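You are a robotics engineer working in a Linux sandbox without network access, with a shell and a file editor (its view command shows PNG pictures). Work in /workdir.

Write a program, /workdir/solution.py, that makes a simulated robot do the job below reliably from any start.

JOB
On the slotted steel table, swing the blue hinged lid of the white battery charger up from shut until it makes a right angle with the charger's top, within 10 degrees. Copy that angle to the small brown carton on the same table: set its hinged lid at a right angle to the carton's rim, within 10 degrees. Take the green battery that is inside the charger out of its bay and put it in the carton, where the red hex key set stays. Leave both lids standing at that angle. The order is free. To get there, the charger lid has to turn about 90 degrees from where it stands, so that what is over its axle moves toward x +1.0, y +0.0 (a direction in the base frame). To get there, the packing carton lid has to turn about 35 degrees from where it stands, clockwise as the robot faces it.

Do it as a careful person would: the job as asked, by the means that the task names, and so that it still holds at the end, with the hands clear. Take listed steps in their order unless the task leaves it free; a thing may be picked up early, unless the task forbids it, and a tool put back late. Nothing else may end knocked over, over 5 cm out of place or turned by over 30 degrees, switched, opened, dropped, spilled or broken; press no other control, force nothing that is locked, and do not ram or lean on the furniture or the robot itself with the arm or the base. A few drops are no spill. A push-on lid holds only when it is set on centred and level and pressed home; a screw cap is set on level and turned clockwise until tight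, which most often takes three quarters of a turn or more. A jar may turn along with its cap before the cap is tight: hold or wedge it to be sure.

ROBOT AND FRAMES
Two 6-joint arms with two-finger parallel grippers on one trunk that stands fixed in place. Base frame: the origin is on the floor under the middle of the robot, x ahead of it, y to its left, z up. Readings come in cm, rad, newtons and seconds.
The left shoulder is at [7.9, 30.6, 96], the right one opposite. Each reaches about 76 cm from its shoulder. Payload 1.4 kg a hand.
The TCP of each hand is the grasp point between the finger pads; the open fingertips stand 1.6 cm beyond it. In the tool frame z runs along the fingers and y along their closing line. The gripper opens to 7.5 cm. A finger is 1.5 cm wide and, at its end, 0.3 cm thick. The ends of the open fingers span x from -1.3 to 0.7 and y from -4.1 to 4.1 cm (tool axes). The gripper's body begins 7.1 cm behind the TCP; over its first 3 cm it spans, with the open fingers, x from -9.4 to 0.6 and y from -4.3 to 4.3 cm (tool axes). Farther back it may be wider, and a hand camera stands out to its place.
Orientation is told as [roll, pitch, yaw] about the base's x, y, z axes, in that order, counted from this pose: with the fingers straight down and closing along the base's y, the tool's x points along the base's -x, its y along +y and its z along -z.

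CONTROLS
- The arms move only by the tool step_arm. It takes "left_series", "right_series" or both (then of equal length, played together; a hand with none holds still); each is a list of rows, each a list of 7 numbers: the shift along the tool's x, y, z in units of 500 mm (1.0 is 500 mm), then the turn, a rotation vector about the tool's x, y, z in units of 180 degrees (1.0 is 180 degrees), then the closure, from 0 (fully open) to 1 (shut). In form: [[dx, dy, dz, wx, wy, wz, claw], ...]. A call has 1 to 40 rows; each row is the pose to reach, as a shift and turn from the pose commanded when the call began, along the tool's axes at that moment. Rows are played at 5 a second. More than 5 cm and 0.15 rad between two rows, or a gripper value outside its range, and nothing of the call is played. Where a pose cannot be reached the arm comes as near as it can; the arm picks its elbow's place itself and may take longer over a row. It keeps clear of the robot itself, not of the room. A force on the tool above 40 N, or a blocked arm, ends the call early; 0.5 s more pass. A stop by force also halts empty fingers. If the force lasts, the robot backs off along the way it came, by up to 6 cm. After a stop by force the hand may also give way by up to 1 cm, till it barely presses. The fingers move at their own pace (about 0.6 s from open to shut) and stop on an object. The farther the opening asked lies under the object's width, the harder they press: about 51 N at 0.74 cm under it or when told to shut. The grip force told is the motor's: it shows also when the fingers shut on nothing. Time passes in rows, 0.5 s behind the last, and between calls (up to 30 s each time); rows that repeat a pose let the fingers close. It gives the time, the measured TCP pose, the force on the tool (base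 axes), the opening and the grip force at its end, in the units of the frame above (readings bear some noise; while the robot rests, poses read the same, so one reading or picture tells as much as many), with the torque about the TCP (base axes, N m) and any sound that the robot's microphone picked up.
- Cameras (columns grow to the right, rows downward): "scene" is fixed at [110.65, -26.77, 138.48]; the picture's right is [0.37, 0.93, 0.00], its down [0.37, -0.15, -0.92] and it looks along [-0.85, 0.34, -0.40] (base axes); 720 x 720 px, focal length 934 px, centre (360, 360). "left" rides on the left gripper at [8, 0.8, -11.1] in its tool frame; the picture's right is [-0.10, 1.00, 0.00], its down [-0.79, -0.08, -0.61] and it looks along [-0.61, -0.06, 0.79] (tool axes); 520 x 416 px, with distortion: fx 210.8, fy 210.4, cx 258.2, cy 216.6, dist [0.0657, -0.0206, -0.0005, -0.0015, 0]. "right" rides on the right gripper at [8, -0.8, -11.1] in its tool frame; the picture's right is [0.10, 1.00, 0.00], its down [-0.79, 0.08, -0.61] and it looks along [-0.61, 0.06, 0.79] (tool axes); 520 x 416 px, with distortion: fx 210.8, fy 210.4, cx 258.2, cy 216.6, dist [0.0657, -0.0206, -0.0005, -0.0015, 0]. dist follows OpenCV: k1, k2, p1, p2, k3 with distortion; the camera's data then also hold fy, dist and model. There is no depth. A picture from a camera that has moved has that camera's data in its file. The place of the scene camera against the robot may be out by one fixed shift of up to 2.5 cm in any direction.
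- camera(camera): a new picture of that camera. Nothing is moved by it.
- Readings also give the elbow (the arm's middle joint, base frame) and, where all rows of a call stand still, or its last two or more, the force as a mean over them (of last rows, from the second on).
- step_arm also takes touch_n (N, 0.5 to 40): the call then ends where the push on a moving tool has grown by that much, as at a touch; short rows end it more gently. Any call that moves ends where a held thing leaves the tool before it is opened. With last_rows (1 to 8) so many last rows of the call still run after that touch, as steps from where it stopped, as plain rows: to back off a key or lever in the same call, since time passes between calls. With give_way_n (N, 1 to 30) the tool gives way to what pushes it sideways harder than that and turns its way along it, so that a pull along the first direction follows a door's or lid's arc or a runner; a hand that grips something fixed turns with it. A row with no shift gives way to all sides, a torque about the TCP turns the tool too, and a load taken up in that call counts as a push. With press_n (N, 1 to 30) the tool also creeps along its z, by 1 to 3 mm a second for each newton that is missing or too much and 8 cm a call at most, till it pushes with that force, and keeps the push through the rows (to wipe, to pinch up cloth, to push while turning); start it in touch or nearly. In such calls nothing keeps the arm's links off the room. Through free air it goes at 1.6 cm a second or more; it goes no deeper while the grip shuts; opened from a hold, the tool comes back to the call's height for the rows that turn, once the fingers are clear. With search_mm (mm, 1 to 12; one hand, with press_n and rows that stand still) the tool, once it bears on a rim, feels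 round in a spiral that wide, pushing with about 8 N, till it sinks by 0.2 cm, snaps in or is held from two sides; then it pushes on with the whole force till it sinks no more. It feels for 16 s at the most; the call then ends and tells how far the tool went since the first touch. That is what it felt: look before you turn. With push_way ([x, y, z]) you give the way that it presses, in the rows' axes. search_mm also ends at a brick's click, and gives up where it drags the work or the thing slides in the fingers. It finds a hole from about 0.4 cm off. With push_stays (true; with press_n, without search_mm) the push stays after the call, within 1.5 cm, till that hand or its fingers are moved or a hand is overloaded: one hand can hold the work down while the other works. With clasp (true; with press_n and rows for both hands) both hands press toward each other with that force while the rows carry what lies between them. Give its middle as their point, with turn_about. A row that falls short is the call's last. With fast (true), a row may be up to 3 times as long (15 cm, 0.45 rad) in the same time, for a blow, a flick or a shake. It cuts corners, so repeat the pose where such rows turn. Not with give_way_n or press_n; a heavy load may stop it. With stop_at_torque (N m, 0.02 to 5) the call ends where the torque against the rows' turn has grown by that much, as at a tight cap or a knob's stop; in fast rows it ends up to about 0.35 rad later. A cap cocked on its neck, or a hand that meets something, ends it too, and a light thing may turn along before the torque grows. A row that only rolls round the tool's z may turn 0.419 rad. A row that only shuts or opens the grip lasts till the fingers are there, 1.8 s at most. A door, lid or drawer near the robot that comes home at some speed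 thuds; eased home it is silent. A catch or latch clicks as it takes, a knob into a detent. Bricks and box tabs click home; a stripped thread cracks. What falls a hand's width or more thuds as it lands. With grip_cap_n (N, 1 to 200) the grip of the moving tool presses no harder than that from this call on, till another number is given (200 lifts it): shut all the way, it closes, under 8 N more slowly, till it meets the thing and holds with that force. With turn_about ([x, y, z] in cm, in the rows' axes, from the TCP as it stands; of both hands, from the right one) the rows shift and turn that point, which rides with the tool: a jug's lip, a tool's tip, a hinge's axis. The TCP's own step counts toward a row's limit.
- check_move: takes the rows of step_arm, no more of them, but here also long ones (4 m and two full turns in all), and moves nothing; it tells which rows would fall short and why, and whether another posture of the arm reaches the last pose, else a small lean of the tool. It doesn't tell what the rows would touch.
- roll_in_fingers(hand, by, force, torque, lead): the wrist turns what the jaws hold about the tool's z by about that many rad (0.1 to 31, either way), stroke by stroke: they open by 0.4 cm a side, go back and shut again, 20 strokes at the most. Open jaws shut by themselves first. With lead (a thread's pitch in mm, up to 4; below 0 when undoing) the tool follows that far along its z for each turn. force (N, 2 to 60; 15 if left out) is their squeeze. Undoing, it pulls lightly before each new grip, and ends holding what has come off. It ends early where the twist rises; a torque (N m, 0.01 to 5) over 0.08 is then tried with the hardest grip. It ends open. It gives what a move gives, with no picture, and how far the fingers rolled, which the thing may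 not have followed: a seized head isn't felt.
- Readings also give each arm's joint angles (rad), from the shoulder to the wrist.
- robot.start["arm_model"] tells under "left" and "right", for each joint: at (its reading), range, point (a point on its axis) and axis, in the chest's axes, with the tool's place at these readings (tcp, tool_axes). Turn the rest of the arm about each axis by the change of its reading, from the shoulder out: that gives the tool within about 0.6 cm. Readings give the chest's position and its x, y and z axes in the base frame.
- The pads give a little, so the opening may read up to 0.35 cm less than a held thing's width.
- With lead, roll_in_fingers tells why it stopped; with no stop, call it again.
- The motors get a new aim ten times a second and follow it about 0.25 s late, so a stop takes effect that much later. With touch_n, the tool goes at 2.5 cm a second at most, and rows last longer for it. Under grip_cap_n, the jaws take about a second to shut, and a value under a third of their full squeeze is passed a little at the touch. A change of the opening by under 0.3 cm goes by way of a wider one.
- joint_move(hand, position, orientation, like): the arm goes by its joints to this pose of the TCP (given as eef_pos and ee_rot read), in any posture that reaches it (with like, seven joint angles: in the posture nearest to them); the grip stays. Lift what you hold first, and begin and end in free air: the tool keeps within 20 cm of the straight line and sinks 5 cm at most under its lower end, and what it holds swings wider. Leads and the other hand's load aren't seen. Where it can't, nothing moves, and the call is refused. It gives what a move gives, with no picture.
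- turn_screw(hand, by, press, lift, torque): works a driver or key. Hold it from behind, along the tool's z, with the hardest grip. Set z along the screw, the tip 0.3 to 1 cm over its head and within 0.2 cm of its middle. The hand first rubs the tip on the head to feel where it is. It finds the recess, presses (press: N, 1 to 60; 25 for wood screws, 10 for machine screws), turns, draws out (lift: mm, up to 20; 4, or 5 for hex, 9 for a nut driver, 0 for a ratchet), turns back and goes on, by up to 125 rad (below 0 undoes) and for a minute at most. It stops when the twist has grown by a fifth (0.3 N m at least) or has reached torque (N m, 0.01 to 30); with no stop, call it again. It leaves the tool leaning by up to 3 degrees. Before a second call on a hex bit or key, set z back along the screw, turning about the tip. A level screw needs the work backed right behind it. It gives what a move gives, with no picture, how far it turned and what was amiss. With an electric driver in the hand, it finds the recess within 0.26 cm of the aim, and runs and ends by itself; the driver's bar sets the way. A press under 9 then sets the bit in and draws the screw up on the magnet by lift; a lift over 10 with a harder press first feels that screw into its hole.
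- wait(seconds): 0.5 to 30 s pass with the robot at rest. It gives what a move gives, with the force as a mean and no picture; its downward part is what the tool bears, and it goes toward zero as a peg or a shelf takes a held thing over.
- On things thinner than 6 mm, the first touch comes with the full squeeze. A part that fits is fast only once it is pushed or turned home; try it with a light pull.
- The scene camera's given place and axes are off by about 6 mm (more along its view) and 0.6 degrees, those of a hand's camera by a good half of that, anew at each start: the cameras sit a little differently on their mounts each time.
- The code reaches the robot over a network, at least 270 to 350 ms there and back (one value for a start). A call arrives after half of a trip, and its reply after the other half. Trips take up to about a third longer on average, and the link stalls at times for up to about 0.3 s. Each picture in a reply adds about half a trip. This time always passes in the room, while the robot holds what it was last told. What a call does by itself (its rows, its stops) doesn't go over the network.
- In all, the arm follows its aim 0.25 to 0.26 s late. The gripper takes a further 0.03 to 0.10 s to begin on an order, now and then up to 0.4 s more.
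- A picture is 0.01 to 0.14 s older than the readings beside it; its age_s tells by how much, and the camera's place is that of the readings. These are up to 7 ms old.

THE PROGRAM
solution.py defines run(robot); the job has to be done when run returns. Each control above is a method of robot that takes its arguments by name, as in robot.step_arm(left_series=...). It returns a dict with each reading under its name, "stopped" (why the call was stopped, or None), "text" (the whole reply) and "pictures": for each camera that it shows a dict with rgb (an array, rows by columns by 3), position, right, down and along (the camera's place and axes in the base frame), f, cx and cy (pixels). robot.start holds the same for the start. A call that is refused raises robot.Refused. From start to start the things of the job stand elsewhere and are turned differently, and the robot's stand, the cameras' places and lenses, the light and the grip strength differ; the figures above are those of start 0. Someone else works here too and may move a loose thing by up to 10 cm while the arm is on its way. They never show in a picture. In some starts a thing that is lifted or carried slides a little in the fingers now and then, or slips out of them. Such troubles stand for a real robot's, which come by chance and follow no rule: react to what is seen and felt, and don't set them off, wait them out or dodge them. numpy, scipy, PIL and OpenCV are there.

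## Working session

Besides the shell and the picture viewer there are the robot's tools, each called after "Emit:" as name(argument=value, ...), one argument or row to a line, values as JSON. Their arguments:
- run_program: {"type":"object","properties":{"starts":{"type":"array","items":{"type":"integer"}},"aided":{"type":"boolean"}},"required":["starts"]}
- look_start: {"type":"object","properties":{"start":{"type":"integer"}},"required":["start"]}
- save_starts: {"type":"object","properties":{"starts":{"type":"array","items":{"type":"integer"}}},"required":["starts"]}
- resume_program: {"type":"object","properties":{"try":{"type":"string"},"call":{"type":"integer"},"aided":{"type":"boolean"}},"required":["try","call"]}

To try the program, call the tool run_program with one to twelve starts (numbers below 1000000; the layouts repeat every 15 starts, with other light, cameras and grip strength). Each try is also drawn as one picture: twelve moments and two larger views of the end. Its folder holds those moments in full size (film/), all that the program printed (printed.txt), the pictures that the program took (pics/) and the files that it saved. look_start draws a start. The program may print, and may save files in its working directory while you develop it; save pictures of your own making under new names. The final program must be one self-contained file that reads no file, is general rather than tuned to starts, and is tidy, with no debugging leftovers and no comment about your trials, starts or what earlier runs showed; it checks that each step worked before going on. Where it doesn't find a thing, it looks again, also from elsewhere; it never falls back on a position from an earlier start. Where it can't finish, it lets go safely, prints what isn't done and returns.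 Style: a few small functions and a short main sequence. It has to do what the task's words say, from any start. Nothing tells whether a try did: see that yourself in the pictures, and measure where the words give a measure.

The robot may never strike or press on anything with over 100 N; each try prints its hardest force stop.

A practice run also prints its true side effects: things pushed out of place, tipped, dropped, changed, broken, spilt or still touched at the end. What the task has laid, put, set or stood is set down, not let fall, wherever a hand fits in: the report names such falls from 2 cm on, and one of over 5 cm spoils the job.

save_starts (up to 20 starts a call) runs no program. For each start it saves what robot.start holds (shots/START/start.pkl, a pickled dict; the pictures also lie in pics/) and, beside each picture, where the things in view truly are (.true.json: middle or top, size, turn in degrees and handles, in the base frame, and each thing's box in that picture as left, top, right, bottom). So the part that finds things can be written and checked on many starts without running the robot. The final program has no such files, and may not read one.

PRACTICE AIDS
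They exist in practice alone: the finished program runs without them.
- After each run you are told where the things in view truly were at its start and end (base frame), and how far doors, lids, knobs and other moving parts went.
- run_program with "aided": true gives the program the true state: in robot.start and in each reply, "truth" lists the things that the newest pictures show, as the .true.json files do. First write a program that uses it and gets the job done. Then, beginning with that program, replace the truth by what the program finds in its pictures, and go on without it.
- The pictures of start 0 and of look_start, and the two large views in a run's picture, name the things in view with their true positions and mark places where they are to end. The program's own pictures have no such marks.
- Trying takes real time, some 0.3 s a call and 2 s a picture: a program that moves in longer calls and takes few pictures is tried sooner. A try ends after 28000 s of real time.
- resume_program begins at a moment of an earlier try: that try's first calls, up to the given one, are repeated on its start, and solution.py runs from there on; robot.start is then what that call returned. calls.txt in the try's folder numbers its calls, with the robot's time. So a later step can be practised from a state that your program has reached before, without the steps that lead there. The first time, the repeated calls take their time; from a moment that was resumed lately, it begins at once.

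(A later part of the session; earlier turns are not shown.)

View /workdir/runs/028_start1020/film.png

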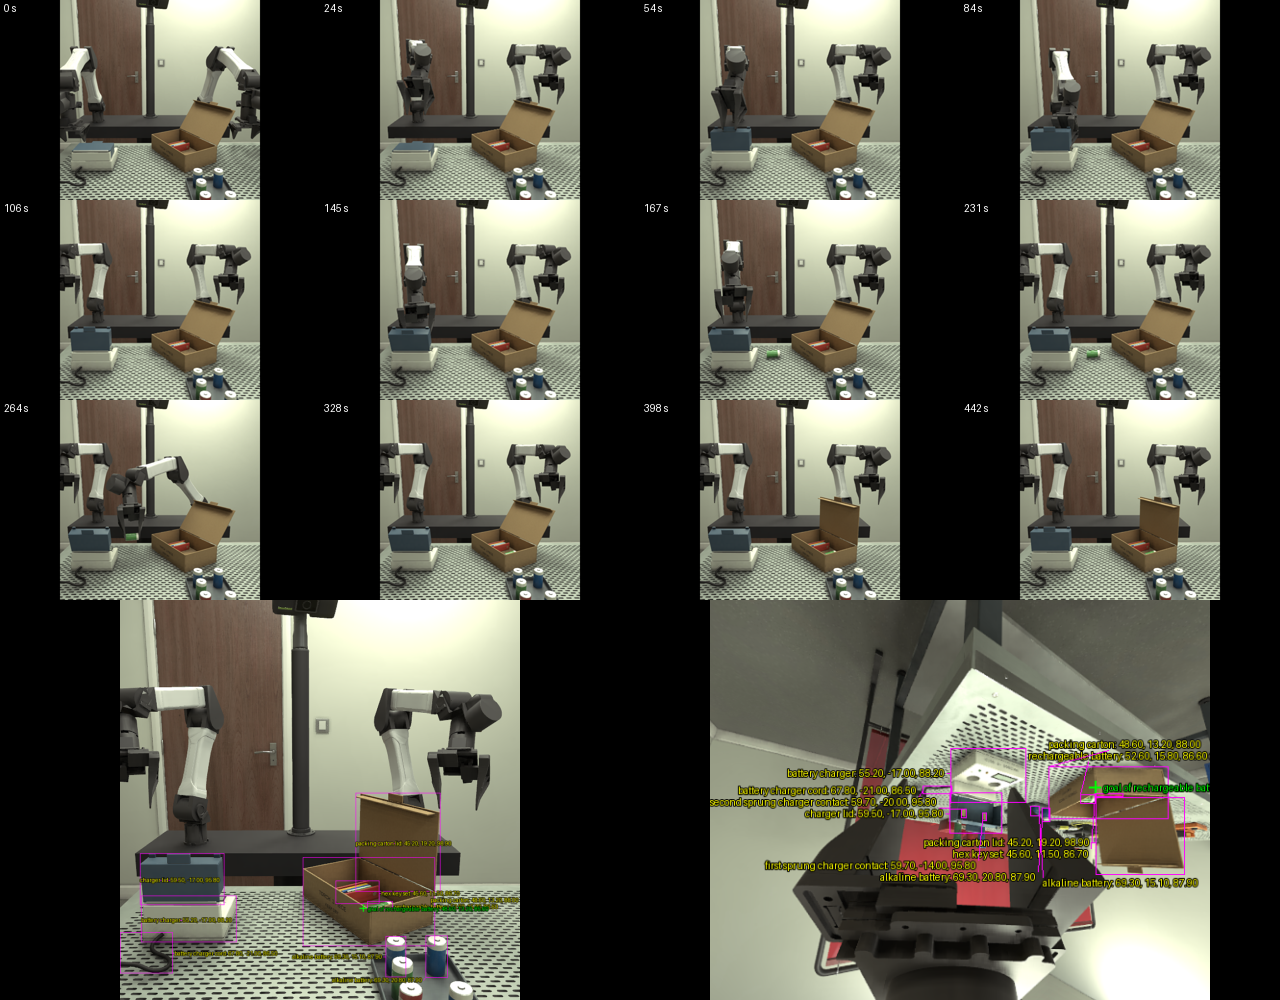

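```bash
cd /workdir/runs/028_start1020; ls; cut -c1-150 calls.txt | sed -n 28,100p
```

```text
calls.txt
film
film.png
pics
printed.txt
solution.py
28 72.9 s camera
29 77.6 s step_arm
30 79.3 s step_arm
31 80.9 s step_arm
32 84.0 s step_arm
33 86.6 s step_arm
34 89.0 s step_arm
35 91.3 s step_arm
36 93.8 s step_arm
37 96.2 s step_arm
38 99.3 s step_arm
39 99.6 s camera
40 105.6 s step_arm
41 105.9 s camera
42 108.1 s camera
43 110.2 s camera
44 114.5 s step_arm
45 137.0 s step_arm
46 137.3 s camera
47 144.3 s step_arm
48 144.6 s camera
49 149.0 s step_arm
50 152.0 s step_arm
51 154.7 s step_arm
52 157.2 s step_arm
53 159.4 s step_arm
54 161.8 s step_arm
55 164.1 s step_arm
56 166.7 s step_arm
57 167.0 s camera
58 173.6 s step_arm
59 173.9 s camera
60 179.5 s step_arm
61 193.0 s step_arm
62 193.3 s camera
63 198.5 s step_arm
64 198.8 s camera
65 205.3 s step_arm
66 205.6 s camera
67 211.1 s step_arm
68 211.4 s camera
69 230.5 s step_arm
70 230.8 s camera
71 232.9 s camera
72 248.4 s step_arm
73 248.7 s camera
74 253.7 s step_arm
75 255.3 s step_arm
76 258.3 s step_arm
77 261.0 s step_arm
78 263.2 s step_arm
79 263.5 s camera
80 280.0 s step_arm
81 280.3 s camera
82 285.6 s step_arm
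83 287.9 s step_arm
84 290.4 s step_arm
85 293.2 s step_arm
86 293.6 s camera
87 299.4 s camera
88 325.2 s step_arm
89 327.7 s step_arm
90 328.0 s camera
91 353.0 s step_arm
92 353.3 s camera
93 358.0 s step_arm
94 358.4 s camera
95 361.7 s step_arm
96 366.7 s step_arm
97 371.4 s step_arm
98 371.7 s camera
99 376.3 s step_arm
100 376.6 s camera
```

Emit:
run_program(
  starts=[1023,1024,1025,1026,1027,1028,1029,1030,1031,1032,1033,1034],
)

```text
start 1023: the program ran to its end; ended at 218 s after 77 calls; force stops 0; side effects: none; picture: runs/029_start1023/film.png
truly, at the start (base frame, cm): charger lid middle [61.0, -17.0, 91.2], turned to 0.1 degrees (shut 0.0, open 105.0); packing carton lid middle [59.2, 14.7, 97.6], turned to 125.0 degrees (shut 0.0, open 125.0); packing carton middle [57.0, 3.5, 88.0], turned -11.0 degrees; battery charger middle [60.2, -17.0, 88.2], turned -90.0 degrees; hex key set middle [53.6, 4.2, 86.7], turned -101.0 degrees; battery charger cord middle [72.9, -20.9, 86.5]; alkaline battery middle [74.3, 15.1, 87.9], turned -115.0 degrees; battery tray middle [79.5, 18.0, 85.8], turned -88.0 degrees; rechargeable battery middle [79.5, 14.9, 87.9], turned -65.0 degrees; battery charger plug middle [82.9, -25.0, 87.1], turned -90.0 degrees
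truly, at the end (base frame, cm): charger lid middle [64.4, -17.0, 95.8], turned to 90.5 degrees (shut 0.0, open 105.0); packing carton lid middle [58.4, 10.3, 98.9], turned to 90.1 degrees (shut 0.0, open 125.0); rechargeable battery middle [59.0, 3.1, 87.8], turned -48.0 degrees; packing carton middle [57.0, 3.5, 88.0], turned -11.0 degrees; second sprung charger contact middle [64.6, -20.0, 95.8], slid to -0.0 (shut 0.0, open 0.2); battery charger middle [60.2, -16.9, 88.2], turned -91.0 degrees; first sprung charger contact middle [64.7, -14.0, 95.8], slid to -0.0 (shut 0.0, open 0.2); hex key set middle [53.6, 4.2, 86.7], turned -101.0 degrees
truly, parts that move: charger lid turns from 0 (shut) to 105 (open) degrees: 0.1 at the start, 0.1 to 90.6 on the way, 90.5 at the end; packing carton lid turns from 0 (shut) to 125 (open) degrees: 125 at the start, 90.1 to 125 on the way, 90.1 at the end; second sprung charger contact slides from 0 (shut) to 2 (open) mm: -0 at the start, -0 to -0 on the way, -0 at the end; first sprung charger contact slides from 0 (shut) to 2 (open) mm: -0 at the start, -0 to -0 on the way, -0 at the end
Done: standing the charger's lid upright
Done: standing the carton's lid upright
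Done: putting the battery in the carton
Done: clearing the hands

start 1024: the program ran to its end; ended at 214 s after 80 calls; force stops 0; side effects: none; picture: runs/029_start1024/film.png
truly, at the start (base frame, cm): charger lid middle [61.0, -17.0, 91.2], turned to 0.1 degrees (shut 0.0, open 105.0); packing carton lid middle [58.2, 14.8, 97.6], turned to 125.0 degrees (shut 0.0, open 125.0); packing carton middle [55.3, 3.8, 88.0], turned -15.0 degrees; battery charger middle [60.2, -17.0, 88.2], turned -90.0 degrees; hex key set middle [51.9, 4.7, 86.7], turned -105.0 degrees; battery charger cord middle [72.9, -20.9, 86.5]; alkaline battery middle [74.3, 20.8, 87.9], turned -140.0 degrees; alkaline battery middle [74.3, 15.1, 87.9], turned -115.0 degrees; battery tray middle [79.5, 18.0, 85.8], turned -88.0 degrees; rechargeable battery middle [79.5, 14.9, 87.9], turned -65.0 degrees; battery charger plug middle [82.9, -25.0, 87.1], turned -90.0 degrees
truly, at the end (base frame, cm): charger lid middle [64.4, -17.0, 95.8], turned to 89.9 degrees (shut 0.0, open 105.0); packing carton lid middle [57.1, 10.6, 98.9], turned to 90.4 degrees (shut 0.0, open 125.0); rechargeable battery middle [59.4, 3.9, 87.8], turned -50.0 degrees; packing carton middle [55.3, 3.8, 88.0], turned -15.0 degrees; second sprung charger contact middle [64.6, -20.0, 95.7], slid to -0.0 (shut 0.0, open 0.2); battery charger middle [60.2, -17.0, 88.2], turned -91.0 degrees; first sprung charger contact middle [64.6, -14.0, 95.7], slid to -0.0 (shut 0.0, open 0.2); hex key set middle [51.9, 4.7, 86.7], turned -105.0 degrees
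truly, parts that move: charger lid turns from 0 (shut) to 105 (open) degrees: 0.1 at the start, -0 to 90 on the way, 89.9 at the end; packing carton lid turns from 0 (shut) to 125 (open) degrees: 125 at the start, 90.4 to 125 on the way, 90.4 at the end; second sprung charger contact slides from 0 (shut) to 2 (open) mm: -0 at the start, -0 to -0 on the way, -0 at the end; first sprung charger contact slides from 0 (shut) to 2 (open) mm: -0 at the start, -0 to -0 on the way, -0 at the end
Done: standing the charger's lid upright
Done: standing the carton's lid upright
Done: putting the battery in the carton
Done: clearing the hands

start 1025: the program ran to its end; ended at 192 s after 73 calls; force stops 0; side effects: none; picture: runs/029_start1025/film.png
truly, at the start (base frame, cm): charger lid middle [56.0, -27.0, 91.2], turned to 0.1 degrees (shut 0.0, open 105.0); packing carton lid middle [59.0, -0.7, 97.6], turned to 125.0 degrees (shut 0.0, open 125.0); packing carton middle [48.8, -5.8, 88.0], turned -63.0 degrees; battery charger middle [55.2, -27.0, 88.2], turned -90.0 degrees; hex key set middle [47.2, -2.7, 86.7], turned -153.0 degrees; alkaline battery middle [69.3, 10.8, 87.9], turned -140.0 degrees; alkaline battery middle [69.3, 5.1, 87.9], turned -115.0 degrees; battery tray middle [74.5, 8.0, 85.8], turned -88.0 degrees; limit switch roller lever middle [79.3, 46.6, 87.6], turned to -0.0 degrees (shut 0.0, open 9.0); rechargeable battery middle [74.5, 4.9, 87.9], turned -65.0 degrees; battery test button middle [48.5, 73.5, 87.6], slid to -0.0 (shut 0.0, open 0.3); tester contact slider middle [52.3, 72.8, 89.0], slid to 3.0 (shut 0.0, open 3.0); alkaline battery middle [79.7, 10.4, 87.9], turned -40.0 degrees
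truly, at the end (base frame, cm): charger lid middle [59.2, -26.9, 95.8], turned to 88.7 degrees (shut 0.0, open 105.0); packing carton lid middle [55.1, -2.7, 98.9], turned to 90.5 degrees (shut 0.0, open 125.0); rechargeable battery middle [52.0, -8.4, 87.8], turned -70.0 degrees; packing carton middle [48.8, -5.8, 88.0], turned -63.0 degrees; second sprung charger contact middle [59.4, -29.9, 95.7], slid to -0.0 (shut 0.0, open 0.2); battery charger middle [55.1, -26.9, 88.2], turned -90.0 degrees; first sprung charger contact middle [59.5, -23.9, 95.7], slid to -0.0 (shut 0.0, open 0.2); hex key set middle [47.3, -2.7, 86.7], turned -153.0 degrees; battery charger cord middle [67.8, -30.9, 86.5]; battery test button middle [48.5, 73.5, 87.6], slid to -0.0 (shut 0.0, open 0.3); tester contact slider middle [52.3, 72.8, 89.0], slid to 3.0 (shut 0.0, open 3.0)
truly, parts that move: charger lid turns from 0 (shut) to 105 (open) degrees: 0.1 at the start, 0 to 88.7 on the way, 88.7 at the end; packing carton lid turns from 0 (shut) to 125 (open) degrees: 125 at the start, 90.5 to 125 on the way, 90.5 at the end; limit switch roller lever turns from 0 (shut) to 9 (open) degrees: -0 at the start, -0 to -0 on the way, -0 at the end; battery test button slides from 0 (shut) to 3 (open) mm: -0 at the start, -0 to -0 on the way, -0 at the end; tester contact slider slides from 0 (shut) to 30 (open) mm: 30 at the start, 30 to 30 on the way, 30 at the end; second sprung charger contact slides from 0 (shut) to 2 (open) mm: -0 at the start, -0 to -0 on the way, -0 at the end; first sprung charger contact slides from 0 (shut) to 2 (open) mm: -0 at the start, -0 to -0 on the way, -0 at the end
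Done: standing the charger's lid upright
Done: standing the carton's lid upright
Done: putting the battery in the carton
Done: clearing the hands

start 1026: the program ran to its end; ended at 182 s after 66 calls; force stops 0; side effects: none; picture: runs/029_start1026/film.png
truly, at the start (base frame, cm): charger lid middle [56.0, -22.0, 91.2], turned to 0.1 degrees (shut 0.0, open 105.0); packing carton lid middle [58.7, 9.9, 97.6], turned to 125.0 degrees (shut 0.0, open 125.0); packing carton middle [48.3, 5.3, 88.0], turned -66.0 degrees; battery charger middle [55.2, -22.0, 88.2], turned -90.0 degrees; hex key set middle [46.9, 8.5, 86.7], turned -156.0 degrees; battery charger cord middle [67.9, -25.9, 86.5]; alkaline battery middle [69.3, 15.8, 87.9], turned -140.0 degrees; alkaline battery middle [69.3, 10.1, 87.9], turned -115.0 degrees; battery charger plug middle [77.9, -30.0, 87.1], turned -90.0 degrees; battery tray middle [74.5, 13.0, 85.8], turned -88.0 degrees; rechargeable battery middle [74.5, 9.9, 87.9], turned -65.0 degrees; alkaline battery middle [79.7, 15.4, 87.9], turned -40.0 degrees; zinc carbon battery middle [79.7, 9.7, 87.9], turned -15.0 degrees
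truly, at the end (base frame, cm): charger lid middle [59.5, -22.0, 95.8], turned to 91.4 degrees (shut 0.0, open 105.0); packing carton lid middle [54.8, 8.2, 98.9], turned to 91.6 degrees (shut 0.0, open 125.0); rechargeable battery middle [51.5, 2.2, 87.8], turned -60.0 degrees; packing carton middle [48.3, 5.3, 88.0], turned -66.0 degrees; second sprung charger contact middle [59.8, -25.0, 95.8], slid to -0.0 (shut 0.0, open 0.2); battery charger middle [55.2, -22.0, 88.2], turned -90.0 degrees; first sprung charger contact middle [59.8, -19.0, 95.8], slid to -0.0 (shut 0.0, open 0.2); hex key set middle [46.9, 8.5, 86.7], turned -156.0 degrees; battery charger cord middle [67.9, -25.9, 86.5]
truly, parts that move: charger lid turns from 0 (shut) to 105 (open) degrees: 0.1 at the start, 0.1 to 91.5 on the way, 91.4 at the end; packing carton lid turns from 0 (shut) to 125 (open) degrees: 125 at the start, 91.6 to 125 on the way, 91.6 at the end; second sprung charger contact slides from 0 (shut) to 2 (open) mm: -0 at the start, -0 to -0 on the way, -0 at the end; first sprung charger contact slides from 0 (shut) to 2 (open) mm: -0 at the start, -0 to -0 on the way, -0 at the end; limit switch roller lever turns from 0 (shut) to 9 (open) degrees: -0 at the start, -0 to -0 on the way, -0 at the end
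Done: standing the charger's lid upright
Done: standing the carton's lid upright
Done: putting the battery in the carton
Done: clearing the hands

start 1027: the program ran to its end; ended at 272 s after 88 calls; force stops 0; side effects: none; picture: runs/029_start1027/film.png
truly, at the start (base frame, cm): charger lid middle [56.0, -22.0, 91.2], turned to 0.1 degrees (shut 0.0, open 105.0); packing carton lid middle [58.6, 9.5, 97.6], turned to 125.0 degrees (shut 0.0, open 125.0); packing carton middle [50.2, 1.9, 88.0], turned -48.0 degrees; battery charger middle [55.2, -22.0, 88.2], turned -90.0 degrees; hex key set middle [47.9, 4.5, 86.7], turned -138.0 degrees; alkaline battery middle [69.3, 15.8, 87.9], turned -140.0 degrees; alkaline battery middle [69.3, 10.1, 87.9], turned -115.0 degrees; battery tray middle [74.5, 13.0, 85.8], turned -88.0 degrees; rechargeable battery middle [74.5, 9.9, 87.9], turned -65.0 degrees; alkaline battery middle [79.7, 15.4, 87.9], turned -40.0 degrees; zinc carbon battery middle [79.7, 9.7, 87.9], turned -15.0 degrees; limit switch roller lever middle [79.3, 51.6, 87.6], turned to -0.0 degrees (shut 0.0, open 9.0)
truly, at the end (base frame, cm): charger lid middle [59.5, -22.0, 95.8], turned to 91.3 degrees (shut 0.0, open 105.0); packing carton lid middle [55.4, 6.6, 98.9], turned to 90.8 degrees (shut 0.0, open 125.0); rechargeable battery middle [51.3, -2.3, 86.6], turned -137.0 degrees; packing carton middle [50.2, 1.9, 88.0], turned -48.0 degrees; second sprung charger contact middle [59.8, -25.0, 95.8], slid to -0.0 (shut 0.0, open 0.2); battery charger middle [55.3, -22.0, 88.2], turned -90.0 degrees; first sprung charger contact middle [59.8, -19.0, 95.8], slid to -0.0 (shut 0.0, open 0.2); hex key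 set middle [47.9, 4.5, 86.7], turned -138.0 degrees; battery charger cord middle [67.9, -25.9, 86.5]; alkaline battery middle [69.3, 15.8, 87.9], turned -140.0 degrees
truly, parts that move: charger lid turns from 0 (shut) to 105 (open) degrees: 0.1 at the start, 0.1 to 91.4 on the way, 91.3 at the end; packing carton lid turns from 0 (shut) to 125 (open) degrees: 125 at the start, 90.8 to 125 on the way, 90.8 at the end; limit switch roller lever turns from 0 (shut) to 9 (open) degrees: -0 at the start, -0 to -0 on the way, -0 at the end; second sprung charger contact slides from 0 (shut) to 2 (open) mm: -0 at the start, -0 to -0 on the way, -0 at the end; first sprung charger contact slides from 0 (shut) to 2 (open) mm: -0 at the start, -0 to -0 on the way, -0 at the end
stow_battery: the right hand stopped short (stopped in row 7 (right hand): the held thing left the tool; the commanded pose is now the measured one)
Done: standing the charger's lid upright
Done: standing the carton's lid upright
Done: putting the battery in the carton
Done: clearing the hands

start 1028: the program ran to its end; ended at 265 s after 88 calls; force stops 0; side effects: none; picture: runs/029_start1028/film.png
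truly, at the start (base frame, cm): charger lid middle [61.0, -22.0, 91.2], turned to 0.1 degrees (shut 0.0, open 105.0); packing carton lid middle [55.4, 21.5, 97.6], turned to 125.0 degrees (shut 0.0, open 125.0); packing carton middle [55.8, 10.1, 88.0], turned 2.0 degrees; battery charger middle [60.2, -22.0, 88.2], turned -90.0 degrees; hex key set middle [52.3, 10.0, 86.7], turned -88.0 degrees; battery charger cord middle [72.9, -25.9, 86.5]; alkaline battery middle [74.3, 15.8, 87.9], turned -140.0 degrees; alkaline battery middle [74.3, 10.1, 87.9], turned -115.0 degrees; battery charger plug middle [82.9, -30.0, 87.1], turned -90.0 degrees; battery tray middle [79.5, 13.0, 85.8], turned -88.0 degrees; rechargeable battery middle [79.5, 9.9, 87.9], turned -65.0 degrees
truly, at the end (base frame, cm): charger lid middle [64.5, -22.0, 95.8], turned to 90.7 degrees (shut 0.0, open 105.0); packing carton lid middle [55.6, 17.3, 98.9], turned to 92.5 degrees (shut 0.0, open 125.0); rechargeable battery middle [57.7, 10.7, 87.8], turned -66.0 degrees; packing carton middle [55.8, 10.1, 88.0], turned 2.0 degrees; second sprung charger contact middle [64.7, -25.0, 95.8], slid to -0.0 (shut 0.0, open 0.2); battery charger middle [60.2, -22.0, 88.2], turned -90.0 degrees; hex key set middle [52.3, 10.0, 86.7], turned -88.0 degrees; first sprung charger contact middle [64.7, -19.0, 95.8], slid to -0.0 (shut 0.0, open 0.2)
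truly, parts that move: charger lid turns from 0 (shut) to 105 (open) degrees: 0.1 at the start, 0.1 to 90.7 on the way, 90.7 at the end; packing carton lid turns from 0 (shut) to 125 (open) degrees: 125 at the start, 92.5 to 125 on the way, 92.5 at the end; second sprung charger contact slides from 0 (shut) to 2 (open) mm: -0 at the start, -0 to -0 on the way, -0 at the end; first sprung charger contact slides from 0 (shut) to 2 (open) mm: -0 at the start, -0 to -0 on the way, -0 at the end
stow_battery: there is no room or reach for the hand
Done: standing the charger's lid upright
Done: standing the carton's lid upright
Done: putting the battery in the carton
Done: clearing the hands

start 1029: the program ran to its end; ended at 225 s after 81 calls; force stops 0; side effects: none; picture: runs/029_start1029/film.png
truly, at the start (base frame, cm): charger lid middle [61.0, -27.0, 91.2], turned to 0.1 degrees (shut 0.0, open 105.0); packing carton lid middle [54.8, 3.3, 97.6], turned to 125.0 degrees (shut 0.0, open 125.0); packing carton middle [53.6, -8.0, 88.0], turned -6.0 degrees; battery charger middle [60.2, -27.0, 88.2], turned -90.0 degrees; hex key set middle [50.1, -7.6, 86.7], turned -96.0 degrees; alkaline battery middle [74.3, 10.8, 87.9], turned -140.0 degrees; alkaline battery middle [74.3, 5.1, 87.9], turned -115.0 degrees
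truly, at the end (base frame, cm): charger lid middle [64.4, -27.0, 95.8], turned to 89.8 degrees (shut 0.0, open 105.0); packing carton lid middle [54.4, -0.8, 98.9], turned to 92.1 degrees (shut 0.0, open 125.0); rechargeable battery middle [58.1, -8.8, 87.8], turned -34.0 degrees; packing carton middle [53.6, -8.0, 88.0], turned -6.0 degrees; battery charger middle [60.2, -27.0, 88.2], turned -90.0 degrees; second sprung charger contact middle [64.7, -30.0, 95.7], slid to -0.0 (shut 0.0, open 0.2); first sprung charger contact middle [64.6, -24.0, 95.7], slid to -0.0 (shut 0.0, open 0.2); hex key set middle [50.1, -7.6, 86.7], turned -96.0 degrees
truly, parts that move: charger lid turns from 0 (shut) to 105 (open) degrees: 0.1 at the start, 0.1 to 89.8 on the way, 89.8 at the end; packing carton lid turns from 0 (shut) to 125 (open) degrees: 125 at the start, 92.1 to 125 on the way, 92.1 at the end; first sprung charger contact slides from 0 (shut) to 2 (open) mm: -0 at the start, -0 to -0 on the way, -0 at the end; second sprung charger contact slides from 0 (shut) to 2 (open) mm: -0 at the start, -0 to -0 on the way, -0 at the end
stow_battery: the right hand stopped short (stopped in row 9 (right hand): the held thing left the tool; the commanded pose is now the measured one)
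Done: standing the charger's lid upright
Done: standing the carton's lid upright
Done: putting the battery in the carton
Done: clearing the hands

start 1030: the program ran to its end; ended at 280 s after 103 calls; force stops 0; side effects: none; picture: runs/029_start1030/film.png
truly, at the start (base frame, cm): charger lid middle [61.0, -17.0, 91.2], turned to 0.1 degrees (shut 0.0, open 105.0); packing carton lid middle [58.3, 22.6, 97.6], turned to 125.0 degrees (shut 0.0, open 125.0); packing carton middle [53.7, 12.2, 88.0], turned -24.0 degrees; battery charger middle [60.2, -17.0, 88.2], turned -90.0 degrees; hex key set middle [50.5, 13.6, 86.7], turned -114.0 degrees; battery charger cord middle [72.9, -20.9, 86.5]; battery charger plug middle [82.9, -25.0, 87.1], turned -90.0 degrees; alkaline battery middle [74.3, 20.8, 87.9], turned -140.0 degrees
truly, at the end (base frame, cm): charger lid middle [64.3, -17.0, 95.8], turned to 89.6 degrees (shut 0.0, open 105.0); packing carton lid middle [56.5, 18.6, 98.9], turned to 90.4 degrees (shut 0.0, open 125.0); rechargeable battery middle [54.6, 11.7, 87.8], turned -78.0 degrees; packing carton middle [53.7, 12.2, 88.0], turned -24.0 degrees; hex key set middle [50.5, 13.6, 86.7], turned -114.0 degrees; second sprung charger contact middle [64.6, -20.0, 95.7], slid to -0.0 (shut 0.0, open 0.2); battery charger middle [60.2, -16.9, 88.2], turned -90.0 degrees; first sprung charger contact middle [64.6, -14.0, 95.7], slid to -0.0 (shut 0.0, open 0.2); battery charger cord middle [72.8, -21.0, 86.5]
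truly, parts that move: charger lid turns from 0 (shut) to 105 (open) degrees: 0.1 at the start, 0 to 89.6 on the way, 89.6 at the end; packing carton lid turns from 0 (shut) to 125 (open) degrees: 125 at the start, 90.4 to 125 on the way, 90.4 at the end; first sprung charger contact slides from 0 (shut) to 2 (open) mm: -0 at the start, -0 to -0 on the way, -0 at the end; second sprung charger contact slides from 0 (shut) to 2 (open) mm: -0 at the start, -0 to -0 on the way, -0 at the end
stow_battery: there is no room or reach for the hand
Done: standing the charger's lid upright
Done: standing the carton's lid upright
Done: putting the battery in the carton
Done: clearing the hands

start 1031: the program ran to its end; ended at 196 s after 74 calls; force stops 0; side effects: none; picture: runs/029_start1031/film.png
truly, at the start (base frame, cm): charger lid middle [56.0, -22.0, 91.2], turned to 0.1 degrees (shut 0.0, open 105.0); packing carton lid middle [60.8, 4.9, 97.6], turned to 125.0 degrees (shut 0.0, open 125.0); packing carton middle [49.5, 3.4, 88.0], turned -82.0 degrees; battery charger middle [55.2, -22.0, 88.2], turned -90.0 degrees; hex key set middle [49.0, 6.9, 86.7], turned -172.0 degrees; alkaline battery middle [69.3, 15.8, 87.9], turned -140.0 degrees; alkaline battery middle [69.3, 10.1, 87.9], turned -115.0 degrees; battery tray middle [74.5, 13.0, 85.8], turned -88.0 degrees; rechargeable battery middle [74.5, 9.9, 87.9], turned -65.0 degrees; limit switch roller lever middle [79.3, 51.6, 87.6], turned to -0.0 degrees (shut 0.0, open 9.0)
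truly, at the end (base frame, cm): charger lid middle [59.3, -22.1, 95.8], turned to 89.8 degrees (shut 0.0, open 105.0); packing carton lid middle [56.5, 4.3, 98.9], turned to 90.9 degrees (shut 0.0, open 125.0); rechargeable battery middle [51.3, -0.7, 87.8], turned -90.0 degrees; packing carton middle [49.5, 3.4, 88.0], turned -82.0 degrees; second sprung charger contact middle [59.5, -25.1, 95.7], slid to -0.0 (shut 0.0, open 0.2); battery charger middle [55.1, -22.0, 88.2], turned -91.0 degrees; first sprung charger contact middle [59.6, -19.1, 95.7], slid to -0.0 (shut 0.0, open 0.2); hex key set middle [49.0, 6.8, 86.7], turned -172.0 degrees; battery charger cord middle [67.8, -26.0, 86.5]
truly, parts that move: charger lid turns from 0 (shut) to 105 (open) degrees: 0.1 at the start, 0.1 to 89.8 on the way, 89.8 at the end; packing carton lid turns from 0 (shut) to 125 (open) degrees: 125 at the start, 90.9 to 125 on the way, 90.9 at the end; limit switch roller lever turns from 0 (shut) to 9 (open) degrees: -0 at the start, -0 to -0 on the way, -0 at the end; first sprung charger contact slides from 0 (shut) to 2 (open) mm: -0 at the start, -0 to -0 on the way, -0 at the end; second sprung charger contact slides from 0 (shut) to 2 (open) mm: -0 at the start, -0 to -0 on the way, -0 at the end
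Done: standing the charger's lid upright
Done: standing the carton's lid upright
Done: putting the battery in the carton
Done: clearing the hands

start 1032: the program ran to its end; ended at 212 s after 69 calls; force stops 0; side effects: none; picture: runs/029_start1032/film.png
truly, at the start (base frame, cm): charger lid middle [51.0, -22.0, 91.2], turned to 0.1 degrees (shut 0.0, open 105.0); packing carton lid middle [49.8, 21.8, 97.6], turned to 125.0 degrees (shut 0.0, open 125.0); packing carton middle [45.2, 11.4, 88.0], turned -24.0 degrees; battery charger middle [50.2, -22.0, 88.2], turned -90.0 degrees; hex key set middle [42.0, 12.8, 86.7], turned -114.0 degrees; alkaline battery middle [64.3, 15.8, 87.9], turned -140.0 degrees; battery charger cord middle [62.9, -25.9, 86.5]; alkaline battery middle [64.3, 10.1, 87.9], turned -115.0 degrees; battery tray middle [69.5, 13.0, 85.8], turned -88.0 degrees; rechargeable battery middle [69.5, 9.9, 87.9], turned -65.0 degrees; alkaline battery middle [74.7, 15.4, 87.9], turned -40.0 degrees; zinc carbon battery middle [74.7, 9.7, 87.9], turned -15.0 degrees; limit switch roller lever middle [74.3, 51.6, 87.6], turned to -0.0 degrees (shut 0.0, open 9.0); optical fibre middle [80.0, 44.8, 91.0]; torch head middle [77.3, 57.7, 90.1], turned -90.0 degrees; torch bulb middle [81.5, 3.0, 86.9], turned -90.0 degrees
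truly, at the end (base frame, cm): charger lid middle [54.4, -22.0, 95.8], turned to 90.7 degrees (shut 0.0, open 105.0); packing carton lid middle [48.2, 18.1, 98.9], turned to 93.1 degrees (shut 0.0, open 125.0); rechargeable battery middle [48.9, 11.1, 87.8], turned -34.0 degrees; packing carton middle [45.2, 11.4, 88.0], turned -24.0 degrees; second sprung charger contact middle [54.6, -25.0, 95.8], slid to -0.0 (shut 0.0, open 0.2); battery charger middle [50.1, -22.0, 88.2], turned -90.0 degrees; first sprung charger contact middle [54.6, -19.0, 95.8], slid to -0.0 (shut 0.0, open 0.2); hex key set middle [42.0, 12.8, 86.7], turned -114.0 degrees; battery charger cord middle [62.8, -25.9, 86.5]; alkaline battery middle [64.3, 15.8, 87.9], turned -140.0 degrees; battery charger plug middle [72.9, -30.0, 87.1], turned -90.0 degrees; alkaline battery middle [64.3, 10.1, 87.9], turned -115.0 degrees
truly, parts that move: charger lid turns from 0 (shut) to 105 (open) degrees: 0.1 at the start, 0.1 to 90.7 on the way, 90.7 at the end; packing carton lid turns from 0 (shut) to 125 (open) degrees: 125 at the start, 93.1 to 125 on the way, 93.1 at the end; limit switch roller lever turns from 0 (shut) to 9 (open) degrees: -0 at the start, -0 to -0 on the way, -0 at the end; second sprung charger contact slides from 0 (shut) to 2 (open) mm: -0 at the start, -0 to -0 on the way, -0 at the end; first sprung charger contact slides from 0 (shut) to 2 (open) mm: -0 at the start, -0 to -0 on the way, -0 at the end
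Done: standing the charger's lid upright
Done: standing the carton's lid upright
Done: putting the battery in the carton
Done: clearing the hands

start 1033: the program ran to its end; ended at 190 s after 68 calls; force stops 0; side effects: none; picture: runs/029_start1033/film.png
truly, at the start (base frame, cm): charger lid middle [56.0, -22.0, 91.2], turned to 0.1 degrees (shut 0.0, open 105.0); packing carton lid middle [51.1, 19.4, 97.6], turned to 125.0 degrees (shut 0.0, open 125.0); packing carton middle [47.3, 8.7, 88.0], turned -20.0 degrees; battery charger middle [55.2, -22.0, 88.2], turned -90.0 degrees; hex key set middle [44.0, 9.9, 86.7], turned -110.0 degrees; battery charger cord middle [67.9, -25.9, 86.5]; alkaline battery middle [69.3, 15.8, 87.9], turned -140.0 degrees; alkaline battery middle [69.3, 10.1, 87.9], turned -115.0 degrees; battery charger plug middle [77.9, -30.0, 87.1], turned -90.0 degrees; battery tray middle [74.5, 13.0, 85.8], turned -88.0 degrees; rechargeable battery middle [74.5, 9.9, 87.9], turned -65.0 degrees; alkaline battery middle [79.7, 15.4, 87.9], turned -40.0 degrees
truly, at the end (base frame, cm): charger lid middle [59.5, -22.0, 95.8], turned to 90.8 degrees (shut 0.0, open 105.0); packing carton lid middle [49.7, 15.3, 98.9], turned to 90.4 degrees (shut 0.0, open 125.0); rechargeable battery middle [51.4, 8.9, 87.8], turned -39.0 degrees; packing carton middle [47.3, 8.7, 88.0], turned -20.0 degrees; second sprung charger contact middle [59.7, -25.0, 95.8], slid to -0.0 (shut 0.0, open 0.2); battery charger middle [55.2, -22.0, 88.2], turned -90.0 degrees; first sprung charger contact middle [59.7, -19.0, 95.8], slid to -0.0 (shut 0.0, open 0.2); hex key set middle [44.0, 9.9, 86.7], turned -110.0 degrees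; battery charger cord middle [67.8, -25.9, 86.5]
truly, parts that move: charger lid turns from 0 (shut) to 105 (open) degrees: 0.1 at the start, -0 to 90.8 on the way, 90.8 at the end; packing carton lid turns from 0 (shut) to 125 (open) degrees: 125 at the start, 90.4 to 125 on the way, 90.4 at the end; second sprung charger contact slides from 0 (shut) to 2 (open) mm: -0 at the start, -0 to -0 on the way, -0 at the end; first sprung charger contact slides from 0 (shut) to 2 (open) mm: -0 at the start, -0 to -0 on the way, -0 at the end
Done: standing the charger's lid upright
Done: standing the carton's lid upright
Done: putting the battery in the carton
Done: clearing the hands

start 1034: the program ran to its end; ended at 192 s after 69 calls; force stops 0; side effects: none; picture: runs/029_start1034/film.png
truly, at the start (base frame, cm): charger lid middle [61.0, -27.0, 91.2], turned to 0.1 degrees (shut 0.0, open 105.0); packing carton lid middle [55.5, 18.0, 97.6], turned to 125.0 degrees (shut 0.0, open 125.0); packing carton middle [51.1, 7.5, 88.0], turned -23.0 degrees; battery charger middle [60.2, -27.0, 88.2], turned -90.0 degrees; hex key set middle [47.9, 8.9, 86.7], turned -113.0 degrees; battery charger cord middle [72.9, -30.9, 86.5]; alkaline battery middle [74.3, 10.8, 87.9], turned -140.0 degrees; alkaline battery middle [74.3, 5.1, 87.9], turned -115.0 degrees
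truly, at the end (base frame, cm): charger lid middle [64.5, -27.0, 95.8], turned to 90.6 degrees (shut 0.0, open 105.0); packing carton lid middle [53.7, 13.8, 98.9], turned to 89.5 degrees (shut 0.0, open 125.0); rechargeable battery middle [54.3, 7.7, 87.8], turned -41.0 degrees; packing carton middle [51.1, 7.5, 88.0], turned -23.0 degrees; second sprung charger contact middle [64.7, -30.0, 95.8], slid to -0.0 (shut 0.0, open 0.2); battery charger middle [60.2, -27.0, 88.2], turned -90.0 degrees; first sprung charger contact middle [64.7, -24.0, 95.8], slid to -0.0 (shut 0.0, open 0.2); hex key set middle [47.9, 8.8, 86.7], turned -113.0 degrees; battery charger cord middle [72.9, -30.9, 86.5]
truly, parts that move: charger lid turns from 0 (shut) to 105 (open) degrees: 0.1 at the start, 0.1 to 90.7 on the way, 90.6 at the end; packing carton lid turns from 0 (shut) to 125 (open) degrees: 125 at the start, 89.5 to 125 on the way, 89.5 at the end; first sprung charger contact slides from 0 (shut) to 2 (open) mm: -0 at the start, -0 to -0 on the way, -0 at the end; second sprung charger contact slides from 0 (shut) to 2 (open) mm: -0 at the start, -0 to -0 on the way, -0 at the end
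Done: standing the charger's lid upright
Done: standing the carton's lid upright
Done: putting the battery in the carton
Done: clearing the hands
```

```bash
cd /workdir/runs; python3 - <<'E'
import cv2, glob, numpy as np
rows=[]
for d in ('029_start1027','029_start1029'):
    fs = sorted(glob.glob(d+'/film/*'))
    ims=[cv2.resize(cv2.imread(f)[300:720], (300,175)) for f in fs[3:11]]
    rows += [np.hstack(ims[:4]), np.hstack(ims[4:])]
cv2.imwrite('/tmp/m.png', np.vstack(rows))
E
cmp /workdir/solution.py /workdir/runs/029_start1034/solution.py && echo same; grep -n "#" /workdir/solution.py | cut -c1-150; grep -n "print(" /workdir/solution.py
```

```text
same
29:# ---------------------------------------------------------------- geometry
85:# ---------------------------------------------------------------- the things
87:# Blocks (colour, x, y, z) in a frame on the hinge: y runs along it and the shut lid points to -x.
117:# A battery in a frame at its middle: the corners of its green label and of its pale ends, which may hide some of it,
118:# and the hand's (yaw, tilt, place) on it.
183:# ---------------------------------------------------------------- pictures
470:# ---------------------------------------------------------------- arms and hands
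645:# ---------------------------------------------------------------- the cell
806:# ---------------------------------------------------------------- the lids
808:# How a lid is led: how far from the hinge the pads are with it shut and upright, the share of its turn that the hand
809:# follows, how far it may lag, and the openings to come with and to lead with; then the place along the hinge, the
810:# hand's yaw and tilt with the lid upright, and how far behind that the hand stands to look.
891:# ---------------------------------------------------------------- the battery
989:# ---------------------------------------------------------------- the job
1013:            print(f"{step.__name__}: {trouble}")
1030:        print("Done:" if done[part] else "Not done:", part)
```

View /tmp/m.png

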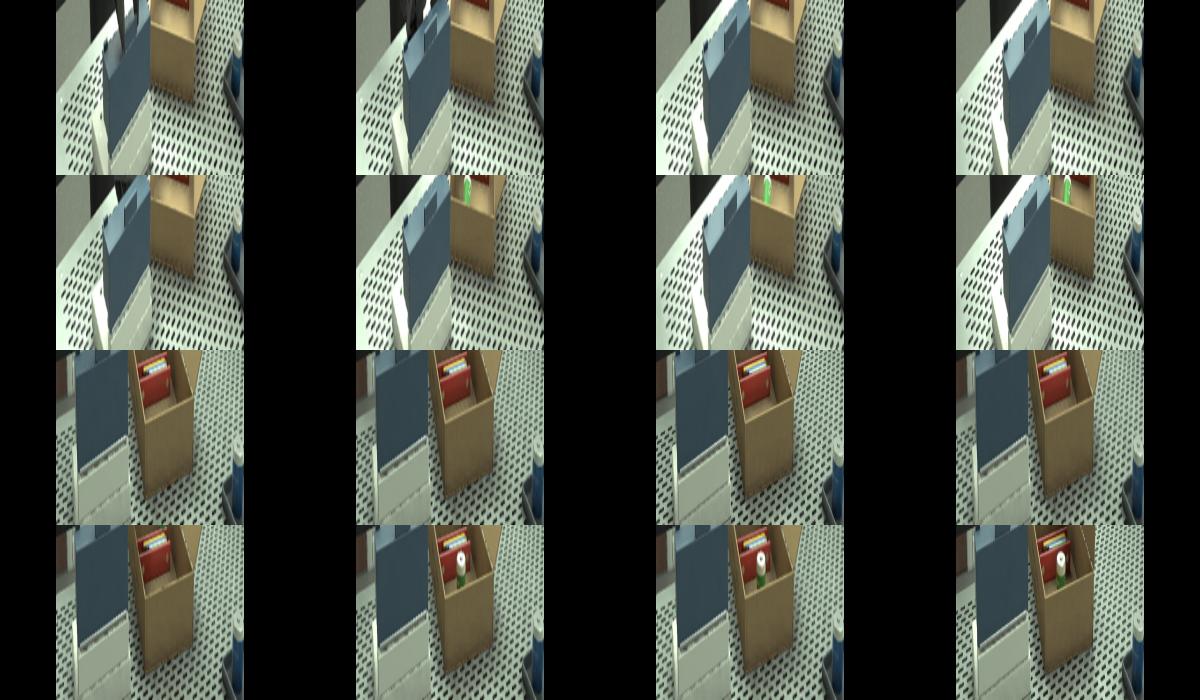

